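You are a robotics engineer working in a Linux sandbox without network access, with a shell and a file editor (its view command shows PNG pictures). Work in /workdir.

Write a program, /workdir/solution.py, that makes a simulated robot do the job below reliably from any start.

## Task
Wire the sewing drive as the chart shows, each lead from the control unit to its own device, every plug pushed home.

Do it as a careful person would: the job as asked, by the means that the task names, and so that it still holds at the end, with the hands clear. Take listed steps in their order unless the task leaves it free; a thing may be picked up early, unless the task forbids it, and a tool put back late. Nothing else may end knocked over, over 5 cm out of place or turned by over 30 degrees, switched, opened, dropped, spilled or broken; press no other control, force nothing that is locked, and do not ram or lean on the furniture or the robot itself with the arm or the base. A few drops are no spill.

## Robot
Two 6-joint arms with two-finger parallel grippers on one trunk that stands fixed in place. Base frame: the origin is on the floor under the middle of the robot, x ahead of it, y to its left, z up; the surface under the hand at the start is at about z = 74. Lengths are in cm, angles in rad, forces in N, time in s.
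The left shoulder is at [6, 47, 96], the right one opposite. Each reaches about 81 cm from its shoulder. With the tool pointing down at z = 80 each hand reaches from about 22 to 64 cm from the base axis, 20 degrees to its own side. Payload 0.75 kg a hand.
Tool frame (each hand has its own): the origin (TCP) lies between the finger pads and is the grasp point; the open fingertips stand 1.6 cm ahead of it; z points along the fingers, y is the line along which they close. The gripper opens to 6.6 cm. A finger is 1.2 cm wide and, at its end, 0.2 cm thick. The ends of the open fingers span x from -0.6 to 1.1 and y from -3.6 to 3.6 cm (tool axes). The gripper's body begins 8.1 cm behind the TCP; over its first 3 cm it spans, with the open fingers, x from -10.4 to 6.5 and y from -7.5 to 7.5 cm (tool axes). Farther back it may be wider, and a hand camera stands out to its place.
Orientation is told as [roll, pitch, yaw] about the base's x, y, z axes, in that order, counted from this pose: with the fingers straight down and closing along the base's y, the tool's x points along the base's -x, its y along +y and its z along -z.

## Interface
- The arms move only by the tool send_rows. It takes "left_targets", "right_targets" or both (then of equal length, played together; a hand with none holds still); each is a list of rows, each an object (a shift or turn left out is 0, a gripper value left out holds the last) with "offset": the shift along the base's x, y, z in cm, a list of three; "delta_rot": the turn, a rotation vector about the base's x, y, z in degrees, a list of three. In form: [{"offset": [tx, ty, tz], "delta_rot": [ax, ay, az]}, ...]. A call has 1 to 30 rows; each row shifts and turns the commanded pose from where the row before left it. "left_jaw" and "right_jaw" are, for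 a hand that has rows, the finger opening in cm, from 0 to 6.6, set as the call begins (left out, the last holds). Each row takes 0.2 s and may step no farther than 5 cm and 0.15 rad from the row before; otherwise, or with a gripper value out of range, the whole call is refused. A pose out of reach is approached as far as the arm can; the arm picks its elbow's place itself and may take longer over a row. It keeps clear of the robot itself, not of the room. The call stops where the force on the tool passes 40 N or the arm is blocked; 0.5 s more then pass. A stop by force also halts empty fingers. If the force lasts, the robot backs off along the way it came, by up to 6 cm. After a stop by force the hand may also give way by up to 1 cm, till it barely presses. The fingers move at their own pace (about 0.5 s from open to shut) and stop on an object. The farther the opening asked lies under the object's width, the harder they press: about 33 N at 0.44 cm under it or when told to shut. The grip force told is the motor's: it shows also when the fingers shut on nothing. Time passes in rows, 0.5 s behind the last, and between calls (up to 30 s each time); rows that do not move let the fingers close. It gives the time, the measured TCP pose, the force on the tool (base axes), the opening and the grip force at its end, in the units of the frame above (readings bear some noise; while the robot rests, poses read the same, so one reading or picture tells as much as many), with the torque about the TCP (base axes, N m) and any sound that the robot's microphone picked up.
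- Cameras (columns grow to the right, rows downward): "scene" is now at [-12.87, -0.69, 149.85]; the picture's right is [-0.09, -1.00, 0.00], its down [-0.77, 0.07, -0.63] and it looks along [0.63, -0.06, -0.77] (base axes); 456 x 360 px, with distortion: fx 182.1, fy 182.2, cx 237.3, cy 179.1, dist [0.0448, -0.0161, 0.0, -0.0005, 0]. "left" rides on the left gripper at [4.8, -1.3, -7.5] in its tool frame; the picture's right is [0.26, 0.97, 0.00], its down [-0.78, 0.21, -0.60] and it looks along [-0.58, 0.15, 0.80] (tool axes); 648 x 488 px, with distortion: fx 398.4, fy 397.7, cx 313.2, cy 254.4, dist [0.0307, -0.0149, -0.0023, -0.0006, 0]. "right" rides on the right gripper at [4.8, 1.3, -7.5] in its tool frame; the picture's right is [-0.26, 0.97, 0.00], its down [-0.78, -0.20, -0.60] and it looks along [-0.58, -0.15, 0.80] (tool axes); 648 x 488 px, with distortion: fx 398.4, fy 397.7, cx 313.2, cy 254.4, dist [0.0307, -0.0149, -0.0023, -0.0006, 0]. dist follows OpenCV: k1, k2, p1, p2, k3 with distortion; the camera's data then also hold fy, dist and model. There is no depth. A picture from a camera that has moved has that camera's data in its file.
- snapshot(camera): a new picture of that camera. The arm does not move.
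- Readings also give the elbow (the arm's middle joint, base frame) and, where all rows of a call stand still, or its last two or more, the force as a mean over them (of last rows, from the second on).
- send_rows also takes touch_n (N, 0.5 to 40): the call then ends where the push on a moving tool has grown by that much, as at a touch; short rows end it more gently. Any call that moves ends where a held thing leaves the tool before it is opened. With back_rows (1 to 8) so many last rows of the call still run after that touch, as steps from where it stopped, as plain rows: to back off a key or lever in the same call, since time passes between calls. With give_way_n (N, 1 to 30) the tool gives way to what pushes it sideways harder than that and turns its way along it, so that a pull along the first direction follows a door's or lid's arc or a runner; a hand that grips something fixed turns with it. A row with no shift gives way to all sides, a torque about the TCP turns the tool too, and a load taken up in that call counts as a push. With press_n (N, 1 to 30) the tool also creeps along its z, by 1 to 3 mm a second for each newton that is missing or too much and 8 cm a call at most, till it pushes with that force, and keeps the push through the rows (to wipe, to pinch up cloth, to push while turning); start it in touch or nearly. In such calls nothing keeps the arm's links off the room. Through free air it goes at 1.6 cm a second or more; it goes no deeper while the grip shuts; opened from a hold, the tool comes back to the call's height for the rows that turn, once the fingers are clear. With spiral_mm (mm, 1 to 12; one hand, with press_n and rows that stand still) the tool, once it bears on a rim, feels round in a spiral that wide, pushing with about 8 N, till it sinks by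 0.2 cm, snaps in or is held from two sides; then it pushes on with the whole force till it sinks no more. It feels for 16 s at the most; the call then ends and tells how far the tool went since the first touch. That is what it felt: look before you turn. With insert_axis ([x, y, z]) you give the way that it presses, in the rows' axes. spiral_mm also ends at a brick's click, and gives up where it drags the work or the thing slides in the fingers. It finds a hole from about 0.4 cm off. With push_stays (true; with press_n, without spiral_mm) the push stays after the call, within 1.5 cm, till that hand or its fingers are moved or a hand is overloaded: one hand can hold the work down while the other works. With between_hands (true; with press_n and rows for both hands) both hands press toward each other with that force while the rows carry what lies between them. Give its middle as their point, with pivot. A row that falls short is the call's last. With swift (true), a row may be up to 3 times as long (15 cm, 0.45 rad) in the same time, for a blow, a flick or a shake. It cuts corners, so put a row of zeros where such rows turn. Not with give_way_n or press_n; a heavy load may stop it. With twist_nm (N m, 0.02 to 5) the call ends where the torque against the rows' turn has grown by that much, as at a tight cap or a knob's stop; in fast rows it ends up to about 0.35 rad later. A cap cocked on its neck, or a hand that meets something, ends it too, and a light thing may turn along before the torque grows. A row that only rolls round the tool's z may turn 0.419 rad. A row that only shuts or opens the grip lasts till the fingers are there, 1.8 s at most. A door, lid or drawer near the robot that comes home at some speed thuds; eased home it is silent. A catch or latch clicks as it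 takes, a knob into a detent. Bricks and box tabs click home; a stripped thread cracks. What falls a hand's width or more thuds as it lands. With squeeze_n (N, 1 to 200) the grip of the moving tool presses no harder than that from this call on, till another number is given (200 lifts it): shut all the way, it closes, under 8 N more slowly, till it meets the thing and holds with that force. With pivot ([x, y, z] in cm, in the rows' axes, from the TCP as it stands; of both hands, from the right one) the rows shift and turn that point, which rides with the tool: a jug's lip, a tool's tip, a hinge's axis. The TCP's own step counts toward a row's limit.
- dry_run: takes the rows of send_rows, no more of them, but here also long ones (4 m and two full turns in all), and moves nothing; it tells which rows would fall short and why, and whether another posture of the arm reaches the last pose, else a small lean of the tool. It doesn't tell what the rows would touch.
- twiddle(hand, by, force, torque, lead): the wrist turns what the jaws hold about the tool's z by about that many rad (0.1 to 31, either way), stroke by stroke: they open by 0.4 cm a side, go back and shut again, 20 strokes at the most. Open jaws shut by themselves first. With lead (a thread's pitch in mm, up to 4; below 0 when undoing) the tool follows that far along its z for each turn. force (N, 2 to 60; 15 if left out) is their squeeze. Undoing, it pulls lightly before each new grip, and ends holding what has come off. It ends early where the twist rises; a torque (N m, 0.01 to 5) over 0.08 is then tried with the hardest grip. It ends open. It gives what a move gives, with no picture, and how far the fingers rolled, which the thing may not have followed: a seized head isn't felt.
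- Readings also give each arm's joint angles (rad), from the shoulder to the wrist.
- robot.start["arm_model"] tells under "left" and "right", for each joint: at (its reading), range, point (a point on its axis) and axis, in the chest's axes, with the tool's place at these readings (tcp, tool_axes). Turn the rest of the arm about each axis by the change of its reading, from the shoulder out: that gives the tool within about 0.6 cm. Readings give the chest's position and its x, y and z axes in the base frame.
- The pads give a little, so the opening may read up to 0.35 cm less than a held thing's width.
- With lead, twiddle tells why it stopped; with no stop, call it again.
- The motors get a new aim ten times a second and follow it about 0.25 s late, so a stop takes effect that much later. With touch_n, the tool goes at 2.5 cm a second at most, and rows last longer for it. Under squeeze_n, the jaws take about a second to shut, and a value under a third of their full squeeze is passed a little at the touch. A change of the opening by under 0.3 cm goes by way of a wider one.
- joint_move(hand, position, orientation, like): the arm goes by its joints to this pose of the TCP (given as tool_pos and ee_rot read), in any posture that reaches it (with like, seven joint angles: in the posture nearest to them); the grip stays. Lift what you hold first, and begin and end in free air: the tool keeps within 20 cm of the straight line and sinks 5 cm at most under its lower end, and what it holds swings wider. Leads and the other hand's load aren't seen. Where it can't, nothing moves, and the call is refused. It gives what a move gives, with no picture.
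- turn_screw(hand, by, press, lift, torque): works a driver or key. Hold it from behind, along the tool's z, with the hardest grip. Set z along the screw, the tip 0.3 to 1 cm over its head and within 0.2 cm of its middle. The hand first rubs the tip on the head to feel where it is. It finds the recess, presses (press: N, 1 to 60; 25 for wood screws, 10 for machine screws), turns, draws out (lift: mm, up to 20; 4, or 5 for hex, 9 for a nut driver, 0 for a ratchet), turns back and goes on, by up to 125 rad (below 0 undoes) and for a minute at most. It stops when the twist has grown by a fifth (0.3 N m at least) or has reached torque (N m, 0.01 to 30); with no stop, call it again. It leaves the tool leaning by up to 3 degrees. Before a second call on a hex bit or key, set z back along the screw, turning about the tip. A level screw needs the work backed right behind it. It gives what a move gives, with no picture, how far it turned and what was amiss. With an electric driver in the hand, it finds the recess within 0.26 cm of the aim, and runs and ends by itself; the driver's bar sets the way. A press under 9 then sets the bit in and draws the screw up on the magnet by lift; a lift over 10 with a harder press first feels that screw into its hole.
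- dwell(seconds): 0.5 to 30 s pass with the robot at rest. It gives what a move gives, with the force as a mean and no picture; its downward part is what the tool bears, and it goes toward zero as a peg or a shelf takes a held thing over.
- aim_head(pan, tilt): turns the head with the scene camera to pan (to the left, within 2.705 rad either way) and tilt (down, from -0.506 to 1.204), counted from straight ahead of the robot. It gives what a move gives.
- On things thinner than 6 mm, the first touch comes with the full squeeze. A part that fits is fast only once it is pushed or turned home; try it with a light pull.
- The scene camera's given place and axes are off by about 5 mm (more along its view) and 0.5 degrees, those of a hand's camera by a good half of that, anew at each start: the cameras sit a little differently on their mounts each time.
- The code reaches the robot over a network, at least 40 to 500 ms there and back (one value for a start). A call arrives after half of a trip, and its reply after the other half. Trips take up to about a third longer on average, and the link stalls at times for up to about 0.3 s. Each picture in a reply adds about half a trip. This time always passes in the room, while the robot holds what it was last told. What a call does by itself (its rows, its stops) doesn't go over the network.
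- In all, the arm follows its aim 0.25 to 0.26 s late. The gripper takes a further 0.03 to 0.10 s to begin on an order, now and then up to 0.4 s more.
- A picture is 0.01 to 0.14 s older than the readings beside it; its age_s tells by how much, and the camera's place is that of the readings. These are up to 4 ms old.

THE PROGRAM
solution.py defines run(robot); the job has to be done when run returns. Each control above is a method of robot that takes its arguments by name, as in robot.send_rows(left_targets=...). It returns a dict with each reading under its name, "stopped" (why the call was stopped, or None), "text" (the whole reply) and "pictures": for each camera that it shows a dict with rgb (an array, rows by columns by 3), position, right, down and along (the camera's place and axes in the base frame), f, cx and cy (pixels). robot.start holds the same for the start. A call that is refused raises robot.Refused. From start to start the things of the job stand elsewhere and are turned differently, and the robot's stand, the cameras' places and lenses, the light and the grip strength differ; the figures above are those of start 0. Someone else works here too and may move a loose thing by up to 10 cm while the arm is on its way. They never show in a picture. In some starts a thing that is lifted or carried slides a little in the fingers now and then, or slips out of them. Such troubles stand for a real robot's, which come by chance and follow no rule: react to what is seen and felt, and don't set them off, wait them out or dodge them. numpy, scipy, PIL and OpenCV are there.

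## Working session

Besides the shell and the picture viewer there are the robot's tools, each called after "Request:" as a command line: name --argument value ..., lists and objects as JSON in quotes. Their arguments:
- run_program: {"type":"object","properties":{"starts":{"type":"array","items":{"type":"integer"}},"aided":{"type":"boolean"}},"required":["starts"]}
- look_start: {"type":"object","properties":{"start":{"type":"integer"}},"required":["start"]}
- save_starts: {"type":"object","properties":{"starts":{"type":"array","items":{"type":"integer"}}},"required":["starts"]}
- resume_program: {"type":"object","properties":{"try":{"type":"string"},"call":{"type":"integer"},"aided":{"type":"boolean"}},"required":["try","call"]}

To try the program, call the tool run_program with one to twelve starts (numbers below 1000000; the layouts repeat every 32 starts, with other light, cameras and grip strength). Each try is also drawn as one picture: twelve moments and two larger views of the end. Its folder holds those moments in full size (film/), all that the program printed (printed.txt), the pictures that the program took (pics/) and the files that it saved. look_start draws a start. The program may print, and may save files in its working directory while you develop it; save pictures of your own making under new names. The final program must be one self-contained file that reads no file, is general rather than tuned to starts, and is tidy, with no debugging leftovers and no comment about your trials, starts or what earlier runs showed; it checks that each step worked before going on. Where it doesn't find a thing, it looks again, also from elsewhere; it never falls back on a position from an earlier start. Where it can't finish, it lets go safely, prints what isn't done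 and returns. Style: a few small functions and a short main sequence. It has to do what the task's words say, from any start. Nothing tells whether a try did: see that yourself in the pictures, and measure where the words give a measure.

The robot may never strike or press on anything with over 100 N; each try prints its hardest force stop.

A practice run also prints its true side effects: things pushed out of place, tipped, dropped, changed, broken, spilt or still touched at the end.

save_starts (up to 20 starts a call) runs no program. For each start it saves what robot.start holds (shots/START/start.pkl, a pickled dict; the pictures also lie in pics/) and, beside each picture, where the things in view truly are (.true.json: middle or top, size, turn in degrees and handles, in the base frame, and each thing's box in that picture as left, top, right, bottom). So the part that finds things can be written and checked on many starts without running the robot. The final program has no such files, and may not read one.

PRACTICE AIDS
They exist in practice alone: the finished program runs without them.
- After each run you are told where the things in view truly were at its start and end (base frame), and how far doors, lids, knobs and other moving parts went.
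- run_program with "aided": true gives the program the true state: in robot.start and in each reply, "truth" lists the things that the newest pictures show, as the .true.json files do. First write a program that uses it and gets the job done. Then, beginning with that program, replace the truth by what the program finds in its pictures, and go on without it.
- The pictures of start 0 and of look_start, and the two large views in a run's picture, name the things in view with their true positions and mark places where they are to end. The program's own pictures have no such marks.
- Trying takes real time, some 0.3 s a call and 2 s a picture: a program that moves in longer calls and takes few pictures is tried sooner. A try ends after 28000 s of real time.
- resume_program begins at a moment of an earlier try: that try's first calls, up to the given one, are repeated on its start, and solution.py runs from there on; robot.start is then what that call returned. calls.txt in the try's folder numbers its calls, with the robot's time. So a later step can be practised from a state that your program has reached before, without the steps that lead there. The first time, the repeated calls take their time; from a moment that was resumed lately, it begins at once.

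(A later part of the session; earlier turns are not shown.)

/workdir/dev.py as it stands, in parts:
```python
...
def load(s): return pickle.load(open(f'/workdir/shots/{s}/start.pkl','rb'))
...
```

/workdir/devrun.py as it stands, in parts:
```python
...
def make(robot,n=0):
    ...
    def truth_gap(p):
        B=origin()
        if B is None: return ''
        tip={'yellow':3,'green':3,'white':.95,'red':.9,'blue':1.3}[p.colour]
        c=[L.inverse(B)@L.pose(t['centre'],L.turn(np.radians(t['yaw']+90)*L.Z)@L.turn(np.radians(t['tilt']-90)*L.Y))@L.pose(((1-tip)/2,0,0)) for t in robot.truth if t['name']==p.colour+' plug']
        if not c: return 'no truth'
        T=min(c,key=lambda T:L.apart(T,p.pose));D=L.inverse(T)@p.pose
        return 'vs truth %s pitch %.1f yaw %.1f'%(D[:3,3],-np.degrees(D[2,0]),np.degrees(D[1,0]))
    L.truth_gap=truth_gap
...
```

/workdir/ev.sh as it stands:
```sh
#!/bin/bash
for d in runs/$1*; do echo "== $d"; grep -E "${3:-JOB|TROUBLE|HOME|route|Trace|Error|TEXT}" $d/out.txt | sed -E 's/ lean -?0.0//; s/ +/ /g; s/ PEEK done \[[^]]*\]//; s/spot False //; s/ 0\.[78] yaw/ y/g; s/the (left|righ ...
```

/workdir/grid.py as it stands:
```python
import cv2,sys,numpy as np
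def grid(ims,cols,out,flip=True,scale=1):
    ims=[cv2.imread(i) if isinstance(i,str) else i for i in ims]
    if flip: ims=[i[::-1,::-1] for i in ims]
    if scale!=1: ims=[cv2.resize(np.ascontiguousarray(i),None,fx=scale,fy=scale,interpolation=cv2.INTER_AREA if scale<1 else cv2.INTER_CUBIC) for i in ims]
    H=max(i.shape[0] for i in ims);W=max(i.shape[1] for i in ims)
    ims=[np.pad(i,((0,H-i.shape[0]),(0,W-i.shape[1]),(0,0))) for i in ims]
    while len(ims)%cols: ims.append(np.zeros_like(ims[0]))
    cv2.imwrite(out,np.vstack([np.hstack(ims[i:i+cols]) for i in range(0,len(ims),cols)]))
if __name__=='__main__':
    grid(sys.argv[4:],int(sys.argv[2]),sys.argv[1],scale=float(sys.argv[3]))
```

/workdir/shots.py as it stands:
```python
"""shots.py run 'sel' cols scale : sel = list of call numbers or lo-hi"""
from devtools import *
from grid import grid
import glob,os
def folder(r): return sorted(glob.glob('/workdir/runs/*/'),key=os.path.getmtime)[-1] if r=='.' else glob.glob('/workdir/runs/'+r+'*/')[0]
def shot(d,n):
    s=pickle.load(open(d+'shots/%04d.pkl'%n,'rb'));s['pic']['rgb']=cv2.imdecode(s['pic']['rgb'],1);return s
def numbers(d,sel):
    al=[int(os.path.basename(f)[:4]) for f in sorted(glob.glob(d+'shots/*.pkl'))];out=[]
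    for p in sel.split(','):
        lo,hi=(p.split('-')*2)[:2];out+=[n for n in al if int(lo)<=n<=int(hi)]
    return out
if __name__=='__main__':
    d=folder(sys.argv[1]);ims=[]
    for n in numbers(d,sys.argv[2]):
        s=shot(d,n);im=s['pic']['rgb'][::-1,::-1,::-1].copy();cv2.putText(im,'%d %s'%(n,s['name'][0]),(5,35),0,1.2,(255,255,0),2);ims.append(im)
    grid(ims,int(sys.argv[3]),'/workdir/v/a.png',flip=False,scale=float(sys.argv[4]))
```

```bash
cd /workdir && cat seg.py | head -30; cat > mont.py <<'EOF'
"""mont.py run:n run:n ... -> v/a.png"""
from shots import *
ims=[]
for a in sys.argv[2:]:
    run,n=a.split(':');s=pickle.load(open(folder(run)+'shots/%04d.pkl'%int(n),'rb'))
    im=cv2.imdecode(s['pic']['rgb'],1)[::-1,::-1,::-1].copy();cv2.putText(im,a,(5,25),0,0.8,(255,255,255),2);ims.append(im)
c=int(sys.argv[1])
while len(ims)%c: ims.append(ims[0]*0)
im=np.vstack([np.hstack(ims[i:i+c]) for i in range(0,len(ims),c)])
k=min(1,1500/im.shape[1]);cv2.imwrite('v/a.png',cv2.resize(im,None,fx=k,fy=k,interpolation=cv2.INTER_AREA))
EOF
grep -E "hover|JOB|width|down" runs/021_start9/out.txt | sed -E 's/ +/ /g; s/vs truth/T/; s/ lean -?0.0//; s/spot False//' | cut -c1-130 | sed -n '5,42p'; python mont.py 3 021_start3:260 021_start7:584 021_start0:92 021_start6:1357 021_start6:799 021_start0:367
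```

```text
"""seg.py run sel cols scale: picture beside its colour segmentation"""
from shots import *
L=load_lib()
COL={'yellow':(0,255,255),'red':(0,0,255),'green':(0,255,0),'blue':(255,0,0),'white':(255,255,255)}
def view_of(s):
    v=L.View(s['pic'],s['camera'],s['mount'],s['opening']);w=L.wood_colour(v)
    v.wood=s['wood'] if w is None else w
    v.shares=L.colour_shares(v.rgb,v.wood);return v
if __name__=='__main__':
    d=folder(sys.argv[1]);ims=[]
    for n in numbers(d,sys.argv[2]):
        s=shot(d,n);v=view_of(s);im=s['pic']['rgb'][::-1,::-1,::-1].copy();cv2.putText(im,'%d %s'%(n,s['name'][0]),(5,35),0,1.2,(255,255,0),2);ims.append(im)
        m=sum(v.shares[c][...,None]*np.array(COL[c]) for c in COL)+60*v.hidden[...,None];ims.append(np.clip(m,0,255).astype(np.uint8)[::-1,::-1].copy());print(n,v.wood)
    grid(ims,int(sys.argv[3]),'/workdir/v/a.png',flip=False,scale=float(sys.argv[4]))
42 put down (-18.0 12.0 0.7 yaw 180) 0.00
50 JOB left blue cost 23.3 grasp 13.0 -0.10 pitch 20 from (-16.8 11.3 0.7 yaw -120) spot (-18.0 12.0 0.7 yaw 180) to None
53 hover fit 0.93 [ 0.07 -0.05 -0.01 2.68 -1.14 2.9 ] T [ 0. 0.06 -0.11] pitch 5.9 yaw -0.1
57 down [-0.05 0.04 -0.11 0.18 0.03 0.14]
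58 width 1.90
58 put down (-18.0 12.0 0.7 yaw 180) 0.00
69 JOB right blue cost 17.4 grasp 17.3 -0.10 pitch 0 from (-16.3 10.4 0.7 yaw -130) spot (-14.5 4.0 0.7 yaw 102) to -20.00
72 hover fit 0.92 [ 0.15 -0.1 0.26 11.22 12.07 2.62] T [ 0.02 0.08 -0.04] pitch 1.2 yaw -0.5
76 down [-0.08 -0.1 -0.09 -0.26 -0.01 0.16]
77 width 1.95
254 put down (-9.0 -15.9 0.7 yaw -59) 0.00
262 JOB right blue cost 15.8 grasp 15.7 -0.10 pitch 0 from (-16.0 -1.6 0.7 yaw 119) spot (-14.5 4.0 0.7 yaw 102) to -20.00
264 hover fit 0.82 [ 0.03 -0.15 0.1 -2.68 0.94 1.26] T [ 0.32 -0.07 -0.13] pitch -6.1 yaw -1.3
268 down [-0. 0.02 -0.04 -0.03 -0.18 -0.14]
269 width 1.90
304 JOB right blue cost 17.9 grasp 6.0 -0.10 pitch 0 side from (-13.6 -3.6 1.0 yaw 70) spot (-16.5 -0.0 0.7 yaw 90) to None
306 hover fit 0.93 [-0.15 -0.14 0.22 3.93 3.85 1.11] T [ 0.04 -0.1 -0.09] pitch -5.4 yaw 38.3
310 down [-0.02 0.06 0.11 -0.15 -0.06 0.08]
311 width 1.27
311 put down (-16.5 -0.0 0.7 yaw 90) 0.85
318 JOB right blue cost 14.2 grasp 0.3 -0.10 pitch 10 side from (-17.2 0.3 1.0 yaw 59) spot (-15.0 4.0 0.7 yaw 150) to None
320 hover fit 0.91 [-0.15 -0.1 0.03 0.05 -1.28 4.75] T [-0.1 -0.01 0.03] pitch -0.6 yaw 13.6
324 down [ 0.08 0.11 0.04 0.11 -0.13 0.25]
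325 width 1.30
325 put down (-15.0 4.0 0.7 yaw 150) -0.85
333 JOB right blue cost 0.7 grasp 0.6 -0.10 pitch 0 from (-1.5 -20.0 3.2 yaw 0) spot (-14.5 4.0 0.7 yaw 102) to -20.00
335 hover fit 0.88 [-0.12 0.12 0.09 -0.22 0.29 -3.36] T [ 0.27 -0.01 -0.01] pitch -1.7 yaw 0.4
339 down [-0.06 0.09 0.07 0.06 0.03 0.38]
340 width 1.87
383 JOB right blue cost 24.4 grasp 12.9 -2.35 pitch 10 crossed side from (-13.8 -4.5 1.0 yaw 29) spot (-18.0 -2.0 0.7 yaw 119) to 
385 hover fit 0.82 [-0.01 -0.02 -0.02 0.66 0.59 1.83] T [ 0.09 0.01 -0.02] pitch 0.2 yaw -0.2
389 down [ 0.1 0.1 0.11 0.08 -0.12 -0.05]
390 width 0.61
391 put down (-18.0 -2.0 0.7 yaw 119) 0.85
398 JOB right blue cost 0.5 grasp 0.5 -0.10 pitch 10 from (-14.2 0.6 0.7 yaw 29)  to 0.00
400 hover fit 0.63 [-0.2 -0.13 0.66 11.61 6.44 -6.01] T [-0.09 -0.04 0.16] pitch 0.5 yaw -0.0
404 down [ 0.1 0.21 0.22 0.47 -0.35 0.18]
405 width 2.22
```

View /workdir/v/a.png

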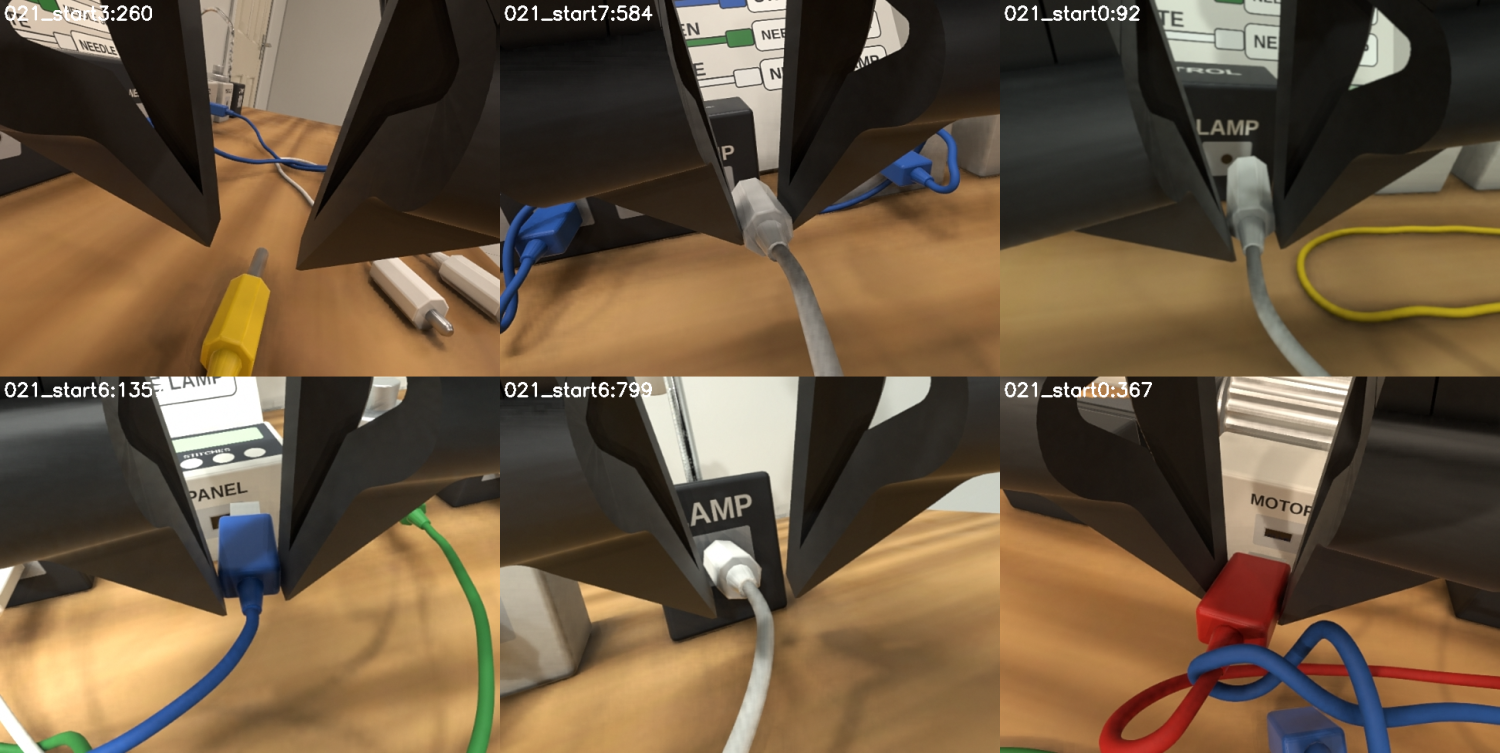

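```bash
cd /workdir && wc -l src/*.py && cat src/a_base.py src/b_rig.py
```

```text
   90 src/a_base.py
  101 src/b_rig.py
  166 src/c_view.py
  184 src/ce_plugs.py
  225 src/d_arm.py
  132 src/e_table.py
  258 src/f_plan.py
  464 src/g_work.py
 1620 total
"""Wires the sewing drive as its chart shows.

Places are in cm in the bench frame: the origin lies on the table under the
middle of the control unit's front, x points into that front, y left, z up.
Poses are 4 x 4 matrices.
"""
from collections import namedtuple
from copy import copy
from itertools import combinations, permutations, product

import cv2
import numpy as np
from scipy.optimize import linear_sum_assignment
from scipy.spatial import ConvexHull
from scipy.spatial.transform import Rotation

X, Y, Z = np.eye(3)
DOWN = np.diag([-1.0, 1.0, -1.0])   # the tool's axes with the fingers straight down


class Trouble(Exception):
    """A step did not work out."""


# ---------------------------------------------------------------- geometry

def turn(vector):
    return cv2.Rodrigues(np.asarray(vector, float))[0]


def turn_of(matrix):
    return Rotation.from_matrix(matrix).as_rotvec()


def unit(v):
    return v / np.maximum(np.linalg.norm(v, axis=-1, keepdims=True), 1e-9)


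def wrap(angle):
    return (angle + np.pi) % (2 * np.pi) - np.pi


def ramp(x, low, high):
    return np.clip((x - low) / (high - low), 0, 1)


def pose(place=(0, 0, 0), axes=np.eye(3)):
    T = np.eye(4)
    T[:3, :3], T[:3, 3] = axes, place
    return T


def inverse(T):
    return pose(-T[:3, :3].T @ T[:3, 3], T[:3, :3].T)


def apply(T, points):
    return np.asarray(points, float) @ T[:3, :3].T + T[:3, 3]


def shifted(T, by):
    return pose(T[:3, 3] + by, T[:3, :3])


def nudged(T, step):
    """T shifted by step[:3] and turned about its own place by step[3:]."""
    return pose(T[:3, 3] + step[:3], turn(step[3:]) @ T[:3, :3])


def gap(A, B):
    """The step that takes pose B to pose A."""
    return np.r_[A[:3, 3] - B[:3, 3], turn_of(A[:3, :3] @ B[:3, :3].T)]


def line(start, goal, stride):
    """Poses at most stride apart on the straight way to goal."""
    step = gap(goal, start)
    count = int(max(np.linalg.norm(step[:3]), 25 * np.linalg.norm(step[3:])) / stride - 0.01) + 1
    return [nudged(start, step * k / count) for k in range(1, count + 1)]


def apart(A, B):
    return np.linalg.norm(A[:3, 3] - B[:3, 3])


def tool_pose(place, yaw=0.0, pitch=0.0, roll=0.0):
    """Fingers down, then leant sideways by roll and ahead by pitch, then turned by yaw."""
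    return pose(place, turn(yaw * Z) @ turn(roll * X) @ turn(-pitch * Y) @ DOWN)


# ---------------------------------------------------------------- the drive's parts

SOCKET_Z = 3.2
PLATE = (1.405, 1.11)   # half width and height of a socket's plate
HOLES = {"jack": (0.36,), "flat": (0.76, 0.28), "square": (0.65, 0.445), "barrel": (0.315,)}
Box = namedtuple("Box", "y half_width height dark")
Circuit = namedtuple("Circuit", "name kind unit_y device")
CONTROL_UNIT = Box(0.0, 11.35, 7.43, True)
CIRCUITS = [   # in the order of the chart's rows
    Circuit("pedal", "jack", 8.4, Box(37.0, 4.1, 6.37, True)),
    Circuit("motor", "flat", 4.2, Box(22.5, 4.9, 6.3, False)),
    Circuit("panel", "square", 0.0, Box(-20.0, 4.6, 6.35, False)),
    Circuit("needle", "jack", -4.2, Box(-30.5, 2.68, 6.3, False)),
    Circuit("lamp", "barrel", -8.4, Box(-39.5, 2.8, 6.33, True)),
]
BOXES = [CONTROL_UNIT] + [c.device for c in CIRCUITS]
BOX_DEPTH = 5.0
CHART = pose((7.7, -4.57, 0.6), turn(np.radians(30) * Y))
CHART_ROWS = 23.5 - 3.735 * np.arange(5)
CHART_PLUGS = (7.15, -5.35)
TABLE_EDGE_X = -28.0


def outline(y, z, half_y, half_z, bright_outside, slack, sides="lrtb", step=0.35, trim=0.15):
    """Points on a rectangle in the plane x = 0; a row is place, tangent, bright side, slack."""
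    rows = []
    for side in sides:
        out = {"l": Y, "r": -Y, "t": Z, "b": -Z}[side]
        along, reach, half = (Z, half_y, half_z) if side in "lr" else (Y, half_z, half_y)
        for s in np.linspace(trim - half, half - trim, max(2, int(2 * half / step))):
            place = y * Y + z * Z + reach * out + s * along
            rows.append(np.r_[place, along, out if bright_outside else -out, slack])
    return rows


def socket_edges(y, kind, dark_box):
    rows = outline(y, SOCKET_Z, *PLATE, not dark_box, 0.01 if dark_box else 0.02)
    hole = HOLES[kind]
    if len(hole) == 2:
        return rows + outline(y, SOCKET_Z, *hole, True, 0.01, step=0.2, trim=0.1)
    spokes = [turn(a * X) @ Y for a in np.arange(12) * np.pi / 6]
    return rows + [np.r_[y * Y + SOCKET_Z * Z + hole[0] * s, np.cross(X, s), s, 0.01] for s in spokes]


def chart_edges():
    rows = outline(13.88, 16.0, 5.45, 9.7, True, 0.03, "lb", 0.7, 0.7)
    rows += outline(0.05, 15.0, 21.0, 15.0, False, 0.05, "lr", 1.5, 0.7)
    for v in CHART_ROWS:
        rows += outline(13.88, v + 1.85, 5.45, 0.85, True, 0.03, "r", 0.6)
        rows += outline(-12.9, v, 6.35, 1.57, True, 0.03, "tbr", 1.0, 0.7)
        rows += outline(0.9, v, 5.0, 0.37, True, 0.04, "b", 0.7, 0.7)
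        for u in CHART_PLUGS:
            rows += outline(u, v, 1.25, 0.85, True, 0.04, "tb", 0.6, 0.35)
    rows, axes = np.array(rows), CHART[:3, :3].T
    return np.c_[apply(CHART, rows[:, :3]), rows[:, 3:6] @ axes, rows[:, 6:9] @ axes, rows[:, 9]]


def drive_edges():
    rows = []
    for c in CIRCUITS:
        rows += socket_edges(c.unit_y, c.kind, True) + socket_edges(c.device.y, c.kind, c.device.dark)
    for b in BOXES:
        foot = 0.2 if b.dark else 0.31
        rows += outline(b.y, (b.height + foot) / 2, b.half_width, (b.height - foot) / 2, b.dark, 0.06, "lrb", 0.6, 0.4)
        rows += outline(b.y, b.height / 2, b.half_width, b.height / 2 - 0.12, True, 0.1, "t", 0.8, 0.4)
    return np.array(rows)


DRIVE_EDGES, CHART_EDGES = drive_edges(), chart_edges()

# One finger as convex parts in the tool frame, y counted outward from its pad.
FINGER = [
    np.array([(-0.62, 0, 1.65), (0.62, 0, 1.65), (-0.62, 0.25, 1.65), (0.62, 0.25, 1.65),
              (-1.25, 0, -3), (-1.25, 2.0, -3), (1.8, 0, -3), (1.8, 2.0, -3),
              (-1.8, 0, -7), (-1.8, 3, -7), (2.0, 0.2, -5.5), (2.0, 2.3, -5.5)]),
    np.array([(1.9 + 0.95 * np.cos(a), y, -4.9 + 0.95 * np.sin(a))
              for a in np.arange(12) * np.pi / 6 for y in (0.5, 2.5)]
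             + [(2, 0.9, -6.6), (1, 3.2, -6.6), (2, 3.2, -6.6)]),
]


def block(low, high, step=1.2):
    """Points on the faces of a box."""
    points = np.array(list(product(*[np.linspace(a, b, int((b - a) / step) + 2) for a, b in zip(low, high)])))
    return points[((points == low) | (points == high)).any(1)]


# The rest of the hand in the tool frame: its rail, its camera, the housing opposite that, and the wrist.
HAND = np.concatenate([block((-2.5, -7.5, -11), (3, 7.5, -8.1)), block((3, -3, -12), (7, 3, -7)),
                       block((-10.4, -2.2, -14.5), (-2.5, 2.2, -9)), block((-3, -3, -21), (3, 3, -11), 2.5)])
HAND_CORNERS = np.c_[HAND, np.ones(len(HAND))][ConvexHull(HAND).vertices]
FINGER_POINTS = np.concatenate([s * FINGER[0][:4] + (1 - s) * FINGER[0][[4, 6, 5, 7]] for s in np.linspace(0.2, 0.8, 4)]
                               + FINGER)
# What stands on the bench, each as its lowest and highest corner: the boxes, the treadle, the motor,
# the sensor's knob, the lamp's neck and head, and the leaning chart in steps.
FIXTURES = [((0, b.y - b.half_width, 0), (BOX_DEPTH + 0.5, b.y + b.half_width, b.height + 0.1)) for b in BOXES] + [
    ((0, 32.5, 0), (24, 41.5, 7)), ((5, 14, 0), (16, 32, 11.5)), ((0.4, -32.6, 0), (4.6, -28.4, 9.6)),
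    ((1.6, -40.4, 0), (3.4, -38.6, 24)), ((4, -43, 14), (20, -31, 26)),
] + [((5.6 + 0.577 * z, -30, z), (40, 21, z + 4)) for z in range(0, 28, 4)]
```

```bash
cd /workdir && cat src/f_plan.py
```

```text
# ---------------------------------------------------------------- choosing what to do

# A grasp pinches a plug that far along it; hold is the tool's pose in the plug's upright frame.
# A plain grasp serves for plugging in; crossed tells of a cable over the plug ahead of the fingers.
Grasp = namedtuple("Grasp", "cost arm plug along pitch posture hold opening plain crossed")
# A job takes a plug to a socket or to a spot on the table. With both, the whole lead is hoisted clear
# of the others on the way to the socket, and its other plug is laid down at the spot.
Job = namedtuple("Job", "cost grasp socket spot")
NO_JOB = Job(np.inf, None, None, None)
PITCHES = np.radians([-30, -15, 0, 10, 20, 28, 35, 40])
ROLLS = np.radians([0, -12, 12, -22, 22, -32, 32])
ALONGS = {-0.1: 0.0, -0.55: 0.3, 0.35: 0.3, -0.95: 1.0, 0.9: 1.5, -2.35: 3.0, 3.0: 3.0}   # with their costs
FINGER_GAP = 0.55
THIN = 0.35   # half the width of a plug's boot or tip
CABLE_LENGTH = 42.0
HANG = 47.0   # a lead that hangs from this height clears the table, but for its plug's tip
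DETOUR = 7.0   # the cost of putting a plug down on the way
HOPELESS = 25.0
NO_LOAD = np.zeros((0, 3))


def clearance(tool, opening, leads, load=NO_LOAD):
    """The least distance of the hand and its load from what stands on the bench and from plugs that are home."""
    finger = FINGER_POINTS + opening / 2 * Y
    body = apply(tool, HAND)
    points = np.r_[body, apply(tool, np.r_[finger, finger * [1, -1, 1], load])]
    seated = [((-3.6, y - lead.shape.half_width, SOCKET_Z - 0.7), (0, y + lead.shape.half_width, SOCKET_Z + 0.7))
              for lead in leads.values() for y in lead.home]
    boxes = np.array(FIXTURES + seated, float)
    boxes = boxes[((boxes[:, 0] < points.max(0) + 2) & (boxes[:, 1] > points.min(0) - 2)).all(1)]
    near = points[points[:, 0] > -6, None]
    outside = np.maximum(np.maximum(boxes[:, 0] - near, near - boxes[:, 1]), 0)
    return min(np.sqrt((outside ** 2).sum(-1).min(initial=4.0)), body[:, 2].min() - 1.2, points[:, 2].min() + 0.4)


def pinch(along, pitch, backward, axis_height):
    """The tool's pose in a level plug's frame, its fingers reaching down past the plug's axis."""
    height = 0.17 + 1.65 * np.cos(pitch) + 0.62 * abs(np.sin(pitch)) - axis_height
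    return pose(along * X) @ tool_pose((height * np.tan(pitch) * (1 if backward else -1), 0, height), np.pi * backward, pitch)


def standing(plug, shape):
    """A lying plug's half width and the height of its axis."""
    return (shape.half_height, shape.half_width) if on_its_side(plug, shape) else (shape.half_width, shape.half_height)


def ways_to_grasp(arm, plug, table, failed):
    """Grasps on the body, boot or tip; next to the drive also ones with the hand leaning away from it."""
    shape = table.leads[plug.colour].shape
    half, height = standing(plug.pose, shape)
    frame, (cables, others) = upright(plug.pose), table.crowd(plug)
    tried = [g for g in failed if g.plug.colour == plug.colour and apart(g.plug.pose, plug.pose) < 2.5]
    leans = np.sign(frame[0, 1]) * np.array([0, 0.22, 0.44] if frame[0, 3] > -7 else [0])
    for along, lean in product([a for a in ALONGS if a < BODY_END + shape.tip - 1], leans):
        inner = half if abs(along) < BODY_END else THIN
        reach = height - (inner + FINGER_GAP + 0.1) * abs(np.sin(lean))
        beside = (inner + 0.15, inner + FINGER_GAP + 0.5)
        crossed = covered(cables, frame, (along, BODY_END + shape.tip + 0.5), (0, half + 0.5)) > 0.4
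        cost = ALONGS[along] + 6 * covered(cables, frame, (along - 0.85, along + 0.85), beside) + 2 * crossed
        cost += 6 * ramp(plug.score, 0.7, 0.45) + 6 * abs(lean)
        for pitch, backward in product(PITCHES, (False, True)) if reach > 0.3 else ():
            hold = pose(axes=turn(lean * X)) @ pinch(along, pitch, backward, reach)
            room, overhang = arm.room(frame @ hold), 2.2 * np.sin(pitch) * (1 if backward else -1)
            if room > 0.02 and (along > -BODY_END or overhang < 0.1):
                extra = 12 * covered(others, frame, (along - 0.8 + min(overhang, 0), along + 0.8 + max(overhang, 0)), beside)
                extra += 4 * ramp(room, 0.3, 0) + 1.5 * abs(pitch - 0.4)
                extra += sum(1 + 2 * (g.along == along) + (g.pitch == pitch) + (g.arm is arm) for g in tried)
                plain = not (backward or lean or on_its_side(plug.pose, shape)) and pitch >= 0 and -1 < along < 0.5
                yield Grasp(cost + extra, arm, plug, along, pitch, (arm.name, pitch, backward, lean),
                            hold, 2 * (inner + FINGER_GAP), plain, crossed)


def way_into(arm, lead, y, hold, leads, margin, rolls=ROLLS):
    """The cost of seating a plug that is held like this, and its roll in the socket; None if it can't be done."""
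    ways = []
    for roll in rolls if lead.shape.round else [0]:
        tool = home_pose(y, roll) @ hold
        room = arm.room(np.array([shifted(tool, (x, 0, z)) for x, z in product((0, -lead.shape.tip - 4.5), (0, 3))])).min()
        if room > margin - 0.1:
            ways.append((4 * ramp(room, 0.45, 0) + abs(roll), roll))
    stretch = lead.shape.tip * ramp(np.linalg.norm((apply(arm.base(), arm.shoulder) - y * Y)[:2]), 58, 72)
    for cost, roll in sorted(ways):
        tool = home_pose(y, roll) @ hold
        if min(clearance(shifted(tool, up * Z), 2 * lead.shape.half_width + 0.6, leads) for up in (0, 3)) > 0.1 + margin:
            return cost + stretch, roll
    return None


def way_down(spots, hold, lean):
    """The tool's poses for letting a plug go at these spots; one on its side is let go leaning, to fall flat."""
    return spots @ pose((1.2 if lean else 0.3) * Z, turn(lean * X)) @ hold


def way_to_hoist(arm, shape, hold, sideways, start, spot):
    """Three poses of the tool: a held plug's lead hangs over start, it hangs over the spot, its other plug lies there.

    A flat plug comes to lie flat if the held one's broad way lies across the spot.
    """
    facing = np.arctan2(spot[1, 0], spot[0, 0]) + np.pi / 2 * sideways
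    yaws = [facing + np.pi, facing] + ([0, 0.5, -0.5, 1, -1] if shape.round else [])
    places = np.array([start, apply(spot, (BODY_END + shape.tip + 4) * X), apply(spot, -30 * X)])
    places[:, 2] = HANG + shape.tip, HANG + shape.tip, 27
    tools = np.array([[[tool_pose(place, yaw, pitch) for pitch in np.radians(range(20, 96, 15))] for yaw in yaws] for place in places])
    tools = tools @ pose(-apply(inverse(hold), -5 * X))
    room = np.minimum(arm.room(tools), 0.25)
    best = room.max(2).min(0).argmax()
    return tools[range(3), best, room[:, best].argmax(1)]


def burial(lead, plug):
    """The harm in finishing a lead while another's plug lies within its loop, the more the nearer to the drive."""
    ends = lead.circuit.unit_y, lead.circuit.device.y
    half, (x, y) = abs(ends[0] - ends[1]) / 2, plug.pose[:2, 3]
    depth = np.sqrt(2 * (CABLE_LENGTH / np.pi) ** 2 - half ** 2)
    within = ramp(np.hypot(min(x + 4, 0) / depth, (y - np.mean(ends)) / (half + 1)), 1.3, 0.9)
    return within * (2 + 6 * ramp(x, -12, -5))


class Planner:
    """Finds the cheapest next job. Leads are wired one after the other, so that each lies over the earlier ones."""

    def __init__(self, arms, table):
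        self.arms, self.table, self.leads = arms, table, table.leads
        self.failed, self.known = [], {}
        self.in_hand = None   # the lead that was moved last, and so lies on top

    def begun(self):
        return [lead for lead in self.leads.values() if len(lead.home) == 1]

    def next_job(self):
        """A job for a plug on the table: straight into a socket, or else to a better spot."""
        self.known = {}
        best, choices = NO_JOB, []
        for lead, delay in sorted(self.delays().items(), key=lambda item: item[1]):
            for plug in self.table.loose(lead) if delay < best.cost else ():
                choices.append(self.grasps(plug, delay))
                best = self.direct_job(choices[-1], lead.empty_sockets(), not lead.home, best)
        for grasps in choices:
            best = self.staging_job(grasps, best)
        return best

    def job_in_socket(self, plug, y, hoist):
        """A job for the plug in socket y: pushing it on, or pulling it out to hoist its lead."""
        self.known = {}
        return self.direct_job([g for g in self.grasps(plug, 0) if g.plain], [y], hoist, NO_JOB)

    def delays(self):
        """The leads that may be taken next, each with the cost of doing so."""
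        if self.begun():
            return dict.fromkeys(self.begun(), 0)
        leads = [lead for lead in self.leads.values() if not lead.home]
        harm = {(a, b): sum(burial(a, plug) for plug in self.table.loose(b)) for a, b in permutations(leads, 2)}
        orders = {order: sum(harm[pair] for pair in combinations(order, 2)) for order in permutations(leads)}
        return {a: min(cost for order, cost in orders.items() if order[0] is a) + 4 * (a is not self.in_hand) + a.setbacks
                for a in leads}

    def grasps(self, plug, delay):
        return sorted((g._replace(cost=g.cost + delay) for arm in self.arms
                       for g in ways_to_grasp(arm, plug, self.table, self.failed)), key=lambda g: g.cost)

    def fits(self, grasp):
        return clearance(upright(grasp.plug.pose) @ grasp.hold, grasp.opening, self.leads) > (0.35 if grasp.plain else 0.2)

    def socket_cost(self, arm, lead, y, along, pitch):
        key = (arm, y, along, pitch)
            way = way_into(arm, lead, y, pinch(along, pitch, False, lead.shape.half_height), self.leads, 0.15)
            self.known[key] = way[0] if way else np.inf

    def onward_cost(self, lead, spots, sockets, hoist):
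        """What it would cost to take a plug from each of these spots, or lying a little askew, to one of these sockets."""
        spots = np.array([spots @ pose(axes=turn(askew * Z)) for askew in (0, 0.5, -0.5)])
        costs = np.full(spots.shape[:-2], HOPELESS)
        for arm, pitch in product(self.arms, PITCHES[2:]):
            entry = min(self.socket_cost(arm, lead, y, -0.1, pitch) + (self.landing(arm, lead, y)[0] if hoist else 0) for y in sockets)
            if entry < HOPELESS:
                room = arm.room(spots @ pinch(-0.1, pitch, False, lead.shape.half_height))
                costs = np.minimum(costs, entry + 4 * ramp(room, 0.35, 0.05) + 1.5 * abs(pitch - 0.4) + HOPELESS * (room < 0.05))
        return np.average(costs, axis=0, weights=(3, 1, 1))

    def crowd_cost(self, spots, shape, but, scatter):
        crowd = cv2.dilate(np.maximum(*self.table.crowd(but)), np.ones((3, 3), np.uint8))
        return (covered(crowd, spots, (-2.2, 2 + shape.tip), (0.2, 1), 0.4)
                + covered(crowd, spots, (-1.8 - scatter, 1.8 + scatter), (1, 2.6 + scatter), 0.4)) / (1 + scatter)

    def landing(self, arm, lead, y, sideways=False):
        """The cost and the best spot for laying down a lead's other plug on the way to socket y."""
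        if (arm, y, sideways) not in self.known:
            shape, best = lead.shape, (np.inf, None)
            spots = np.array([pose((px, py, shape.half_height), turn(np.arctan2(py - y, px + 9) * Z))
                              for px, py in product((-17, -14.5, -12, -10), range(-48, 49, 2)) if 20 < np.hypot(py - y, px + 9) < 34])
            costs = np.minimum(self.onward_cost(lead, spots, set(lead.empty_sockets()) - {y}, False), DETOUR + 2)
            costs += self.crowd_cost(spots, shape, lead, 1.2) + 0.3 * np.maximum(np.abs(spots[:, 0, 3] + 13) - 2, 0)
            hold = pinch(-0.1, 0.4, False, shape.half_height)
            for cost, spot in zip(np.sort(costs), spots[np.argsort(costs)]):
                if cost < best[0]:
                    room = arm.room(way_to_hoist(arm, shape, hold, sideways, spot[:3, 3], spot)).min()
                    if room > 0.05 and cost + 3 * ramp(room, 0.25, 0.05) < best[0]:
                        best = (cost + 3 * ramp(room, 0.25, 0.05), spot)
            self.known[arm, y, sideways] = best
        return self.known[arm, y, sideways]

    def direct_job(self, grasps, sockets, hoist, best):
        """The best job with one of these grasps; with one that is not plain, the lead is only hoisted and laid out."""
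        for g, y in product(grasps, sockets):
            lead, spot = self.leads[g.plug.colour], None
            if g.cost < best.cost and (g.plain or hoist):
                cost = g.cost + min(self.socket_cost(g.arm, lead, y, g.along, g.pitch) if g.plain else np.inf,
                                    DETOUR + 5 if hoist else np.inf)
                if hoist and cost < best.cost:
                    extra, spot = self.landing(g.arm, lead, y, on_its_side(g.plug.pose, lead.shape))
                    cost += extra
                if cost < best.cost and self.fits(g):
                    best = Job(cost, g, y, spot)
        return best

    def spots_for(self, plug, ys):
        """Level poses on the table, and what each costs as a stop on this plug's way to a socket."""
        lead = self.leads[plug.colour]
        spots = np.array([pose((x, y, lead.shape.half_height), turn(yaw * Z))
                          for x, y, yaw in product(np.arange(-18, -8, 1.5), ys, np.arange(12) * np.pi / 6)])
        ends = [p.pose for p in self.table.loose(lead) if p is not plug] + [shifted(home_pose(y), -5 * X) for y in lead.home]
        cable = spots[:, :3, 3] - (ends + [plug.pose @ pose(-15 * X)])[0][:3, 3]
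        cost = self.onward_cost(lead, spots, lead.empty_sockets(), not lead.home) + self.crowd_cost(spots, lead.shape, plug, 0)
        cost += (1 + 3 * len(lead.home)) * np.maximum(np.linalg.norm(cable, axis=1) - CABLE_LENGTH + 5, 0)
        cost += 1.5 * (1 - (spots[:, :3, 0] * unit(cable)).sum(1))
        return spots, cost + 0.03 * np.linalg.norm(spots[:, :3, 3] - plug.pose[:3, 3], axis=1)

    def best_spot(self, grasp, lean, spots, costs, limit):
        """The cheapest spot under the limit at which a plug can be let go, with its cost."""
        tools = way_down(spots, grasp.hold, lean)
        costs = costs + 2 * HOPELESS * ramp(grasp.arm.room(tools), 0.15, 0.0)
        for k in np.argsort(costs)[:80]:
            if costs[k] < limit and clearance(tools[k], 3, self.leads) > 0.35:
                return costs[k], spots[k]
        return np.inf, None

    def staging_job(self, grasps, best):
        postures = {}
        for g in grasps:
            if g.cost + DETOUR < best.cost and g.posture not in postures and self.fits(g):
                postures[g.posture] = g
        if postures:
            plug, lead = grasps[0].plug, self.leads[grasps[0].plug.colour]
            spots, costs = self.spots_for(plug, self.arms[0].base()[1, 3] + np.arange(-24, 25, 2))
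            lean = lead.lean * on_its_side(plug.pose, lead.shape)
            costs = costs + DETOUR + 5 * abs(lean) + 2 * lead.setbacks
        for g in postures.values():
            cost, spot = self.best_spot(g, lean, spots, g.cost + costs, best.cost)
            best = best if spot is None else Job(cost, g, None, spot)
        return best

    def refuge(self, grasp, lean, held):
        """A spot near a held plug at which it can be let go."""
        spots, costs = self.spots_for(grasp.plug._replace(pose=held), np.clip(held[1, 3], -38, 38) + np.arange(-10, 11, 2))
        spot = self.best_spot(grasp, lean, spots, costs, np.inf)[1]
        return spots[costs.argmin()] if spot is None else spot
```

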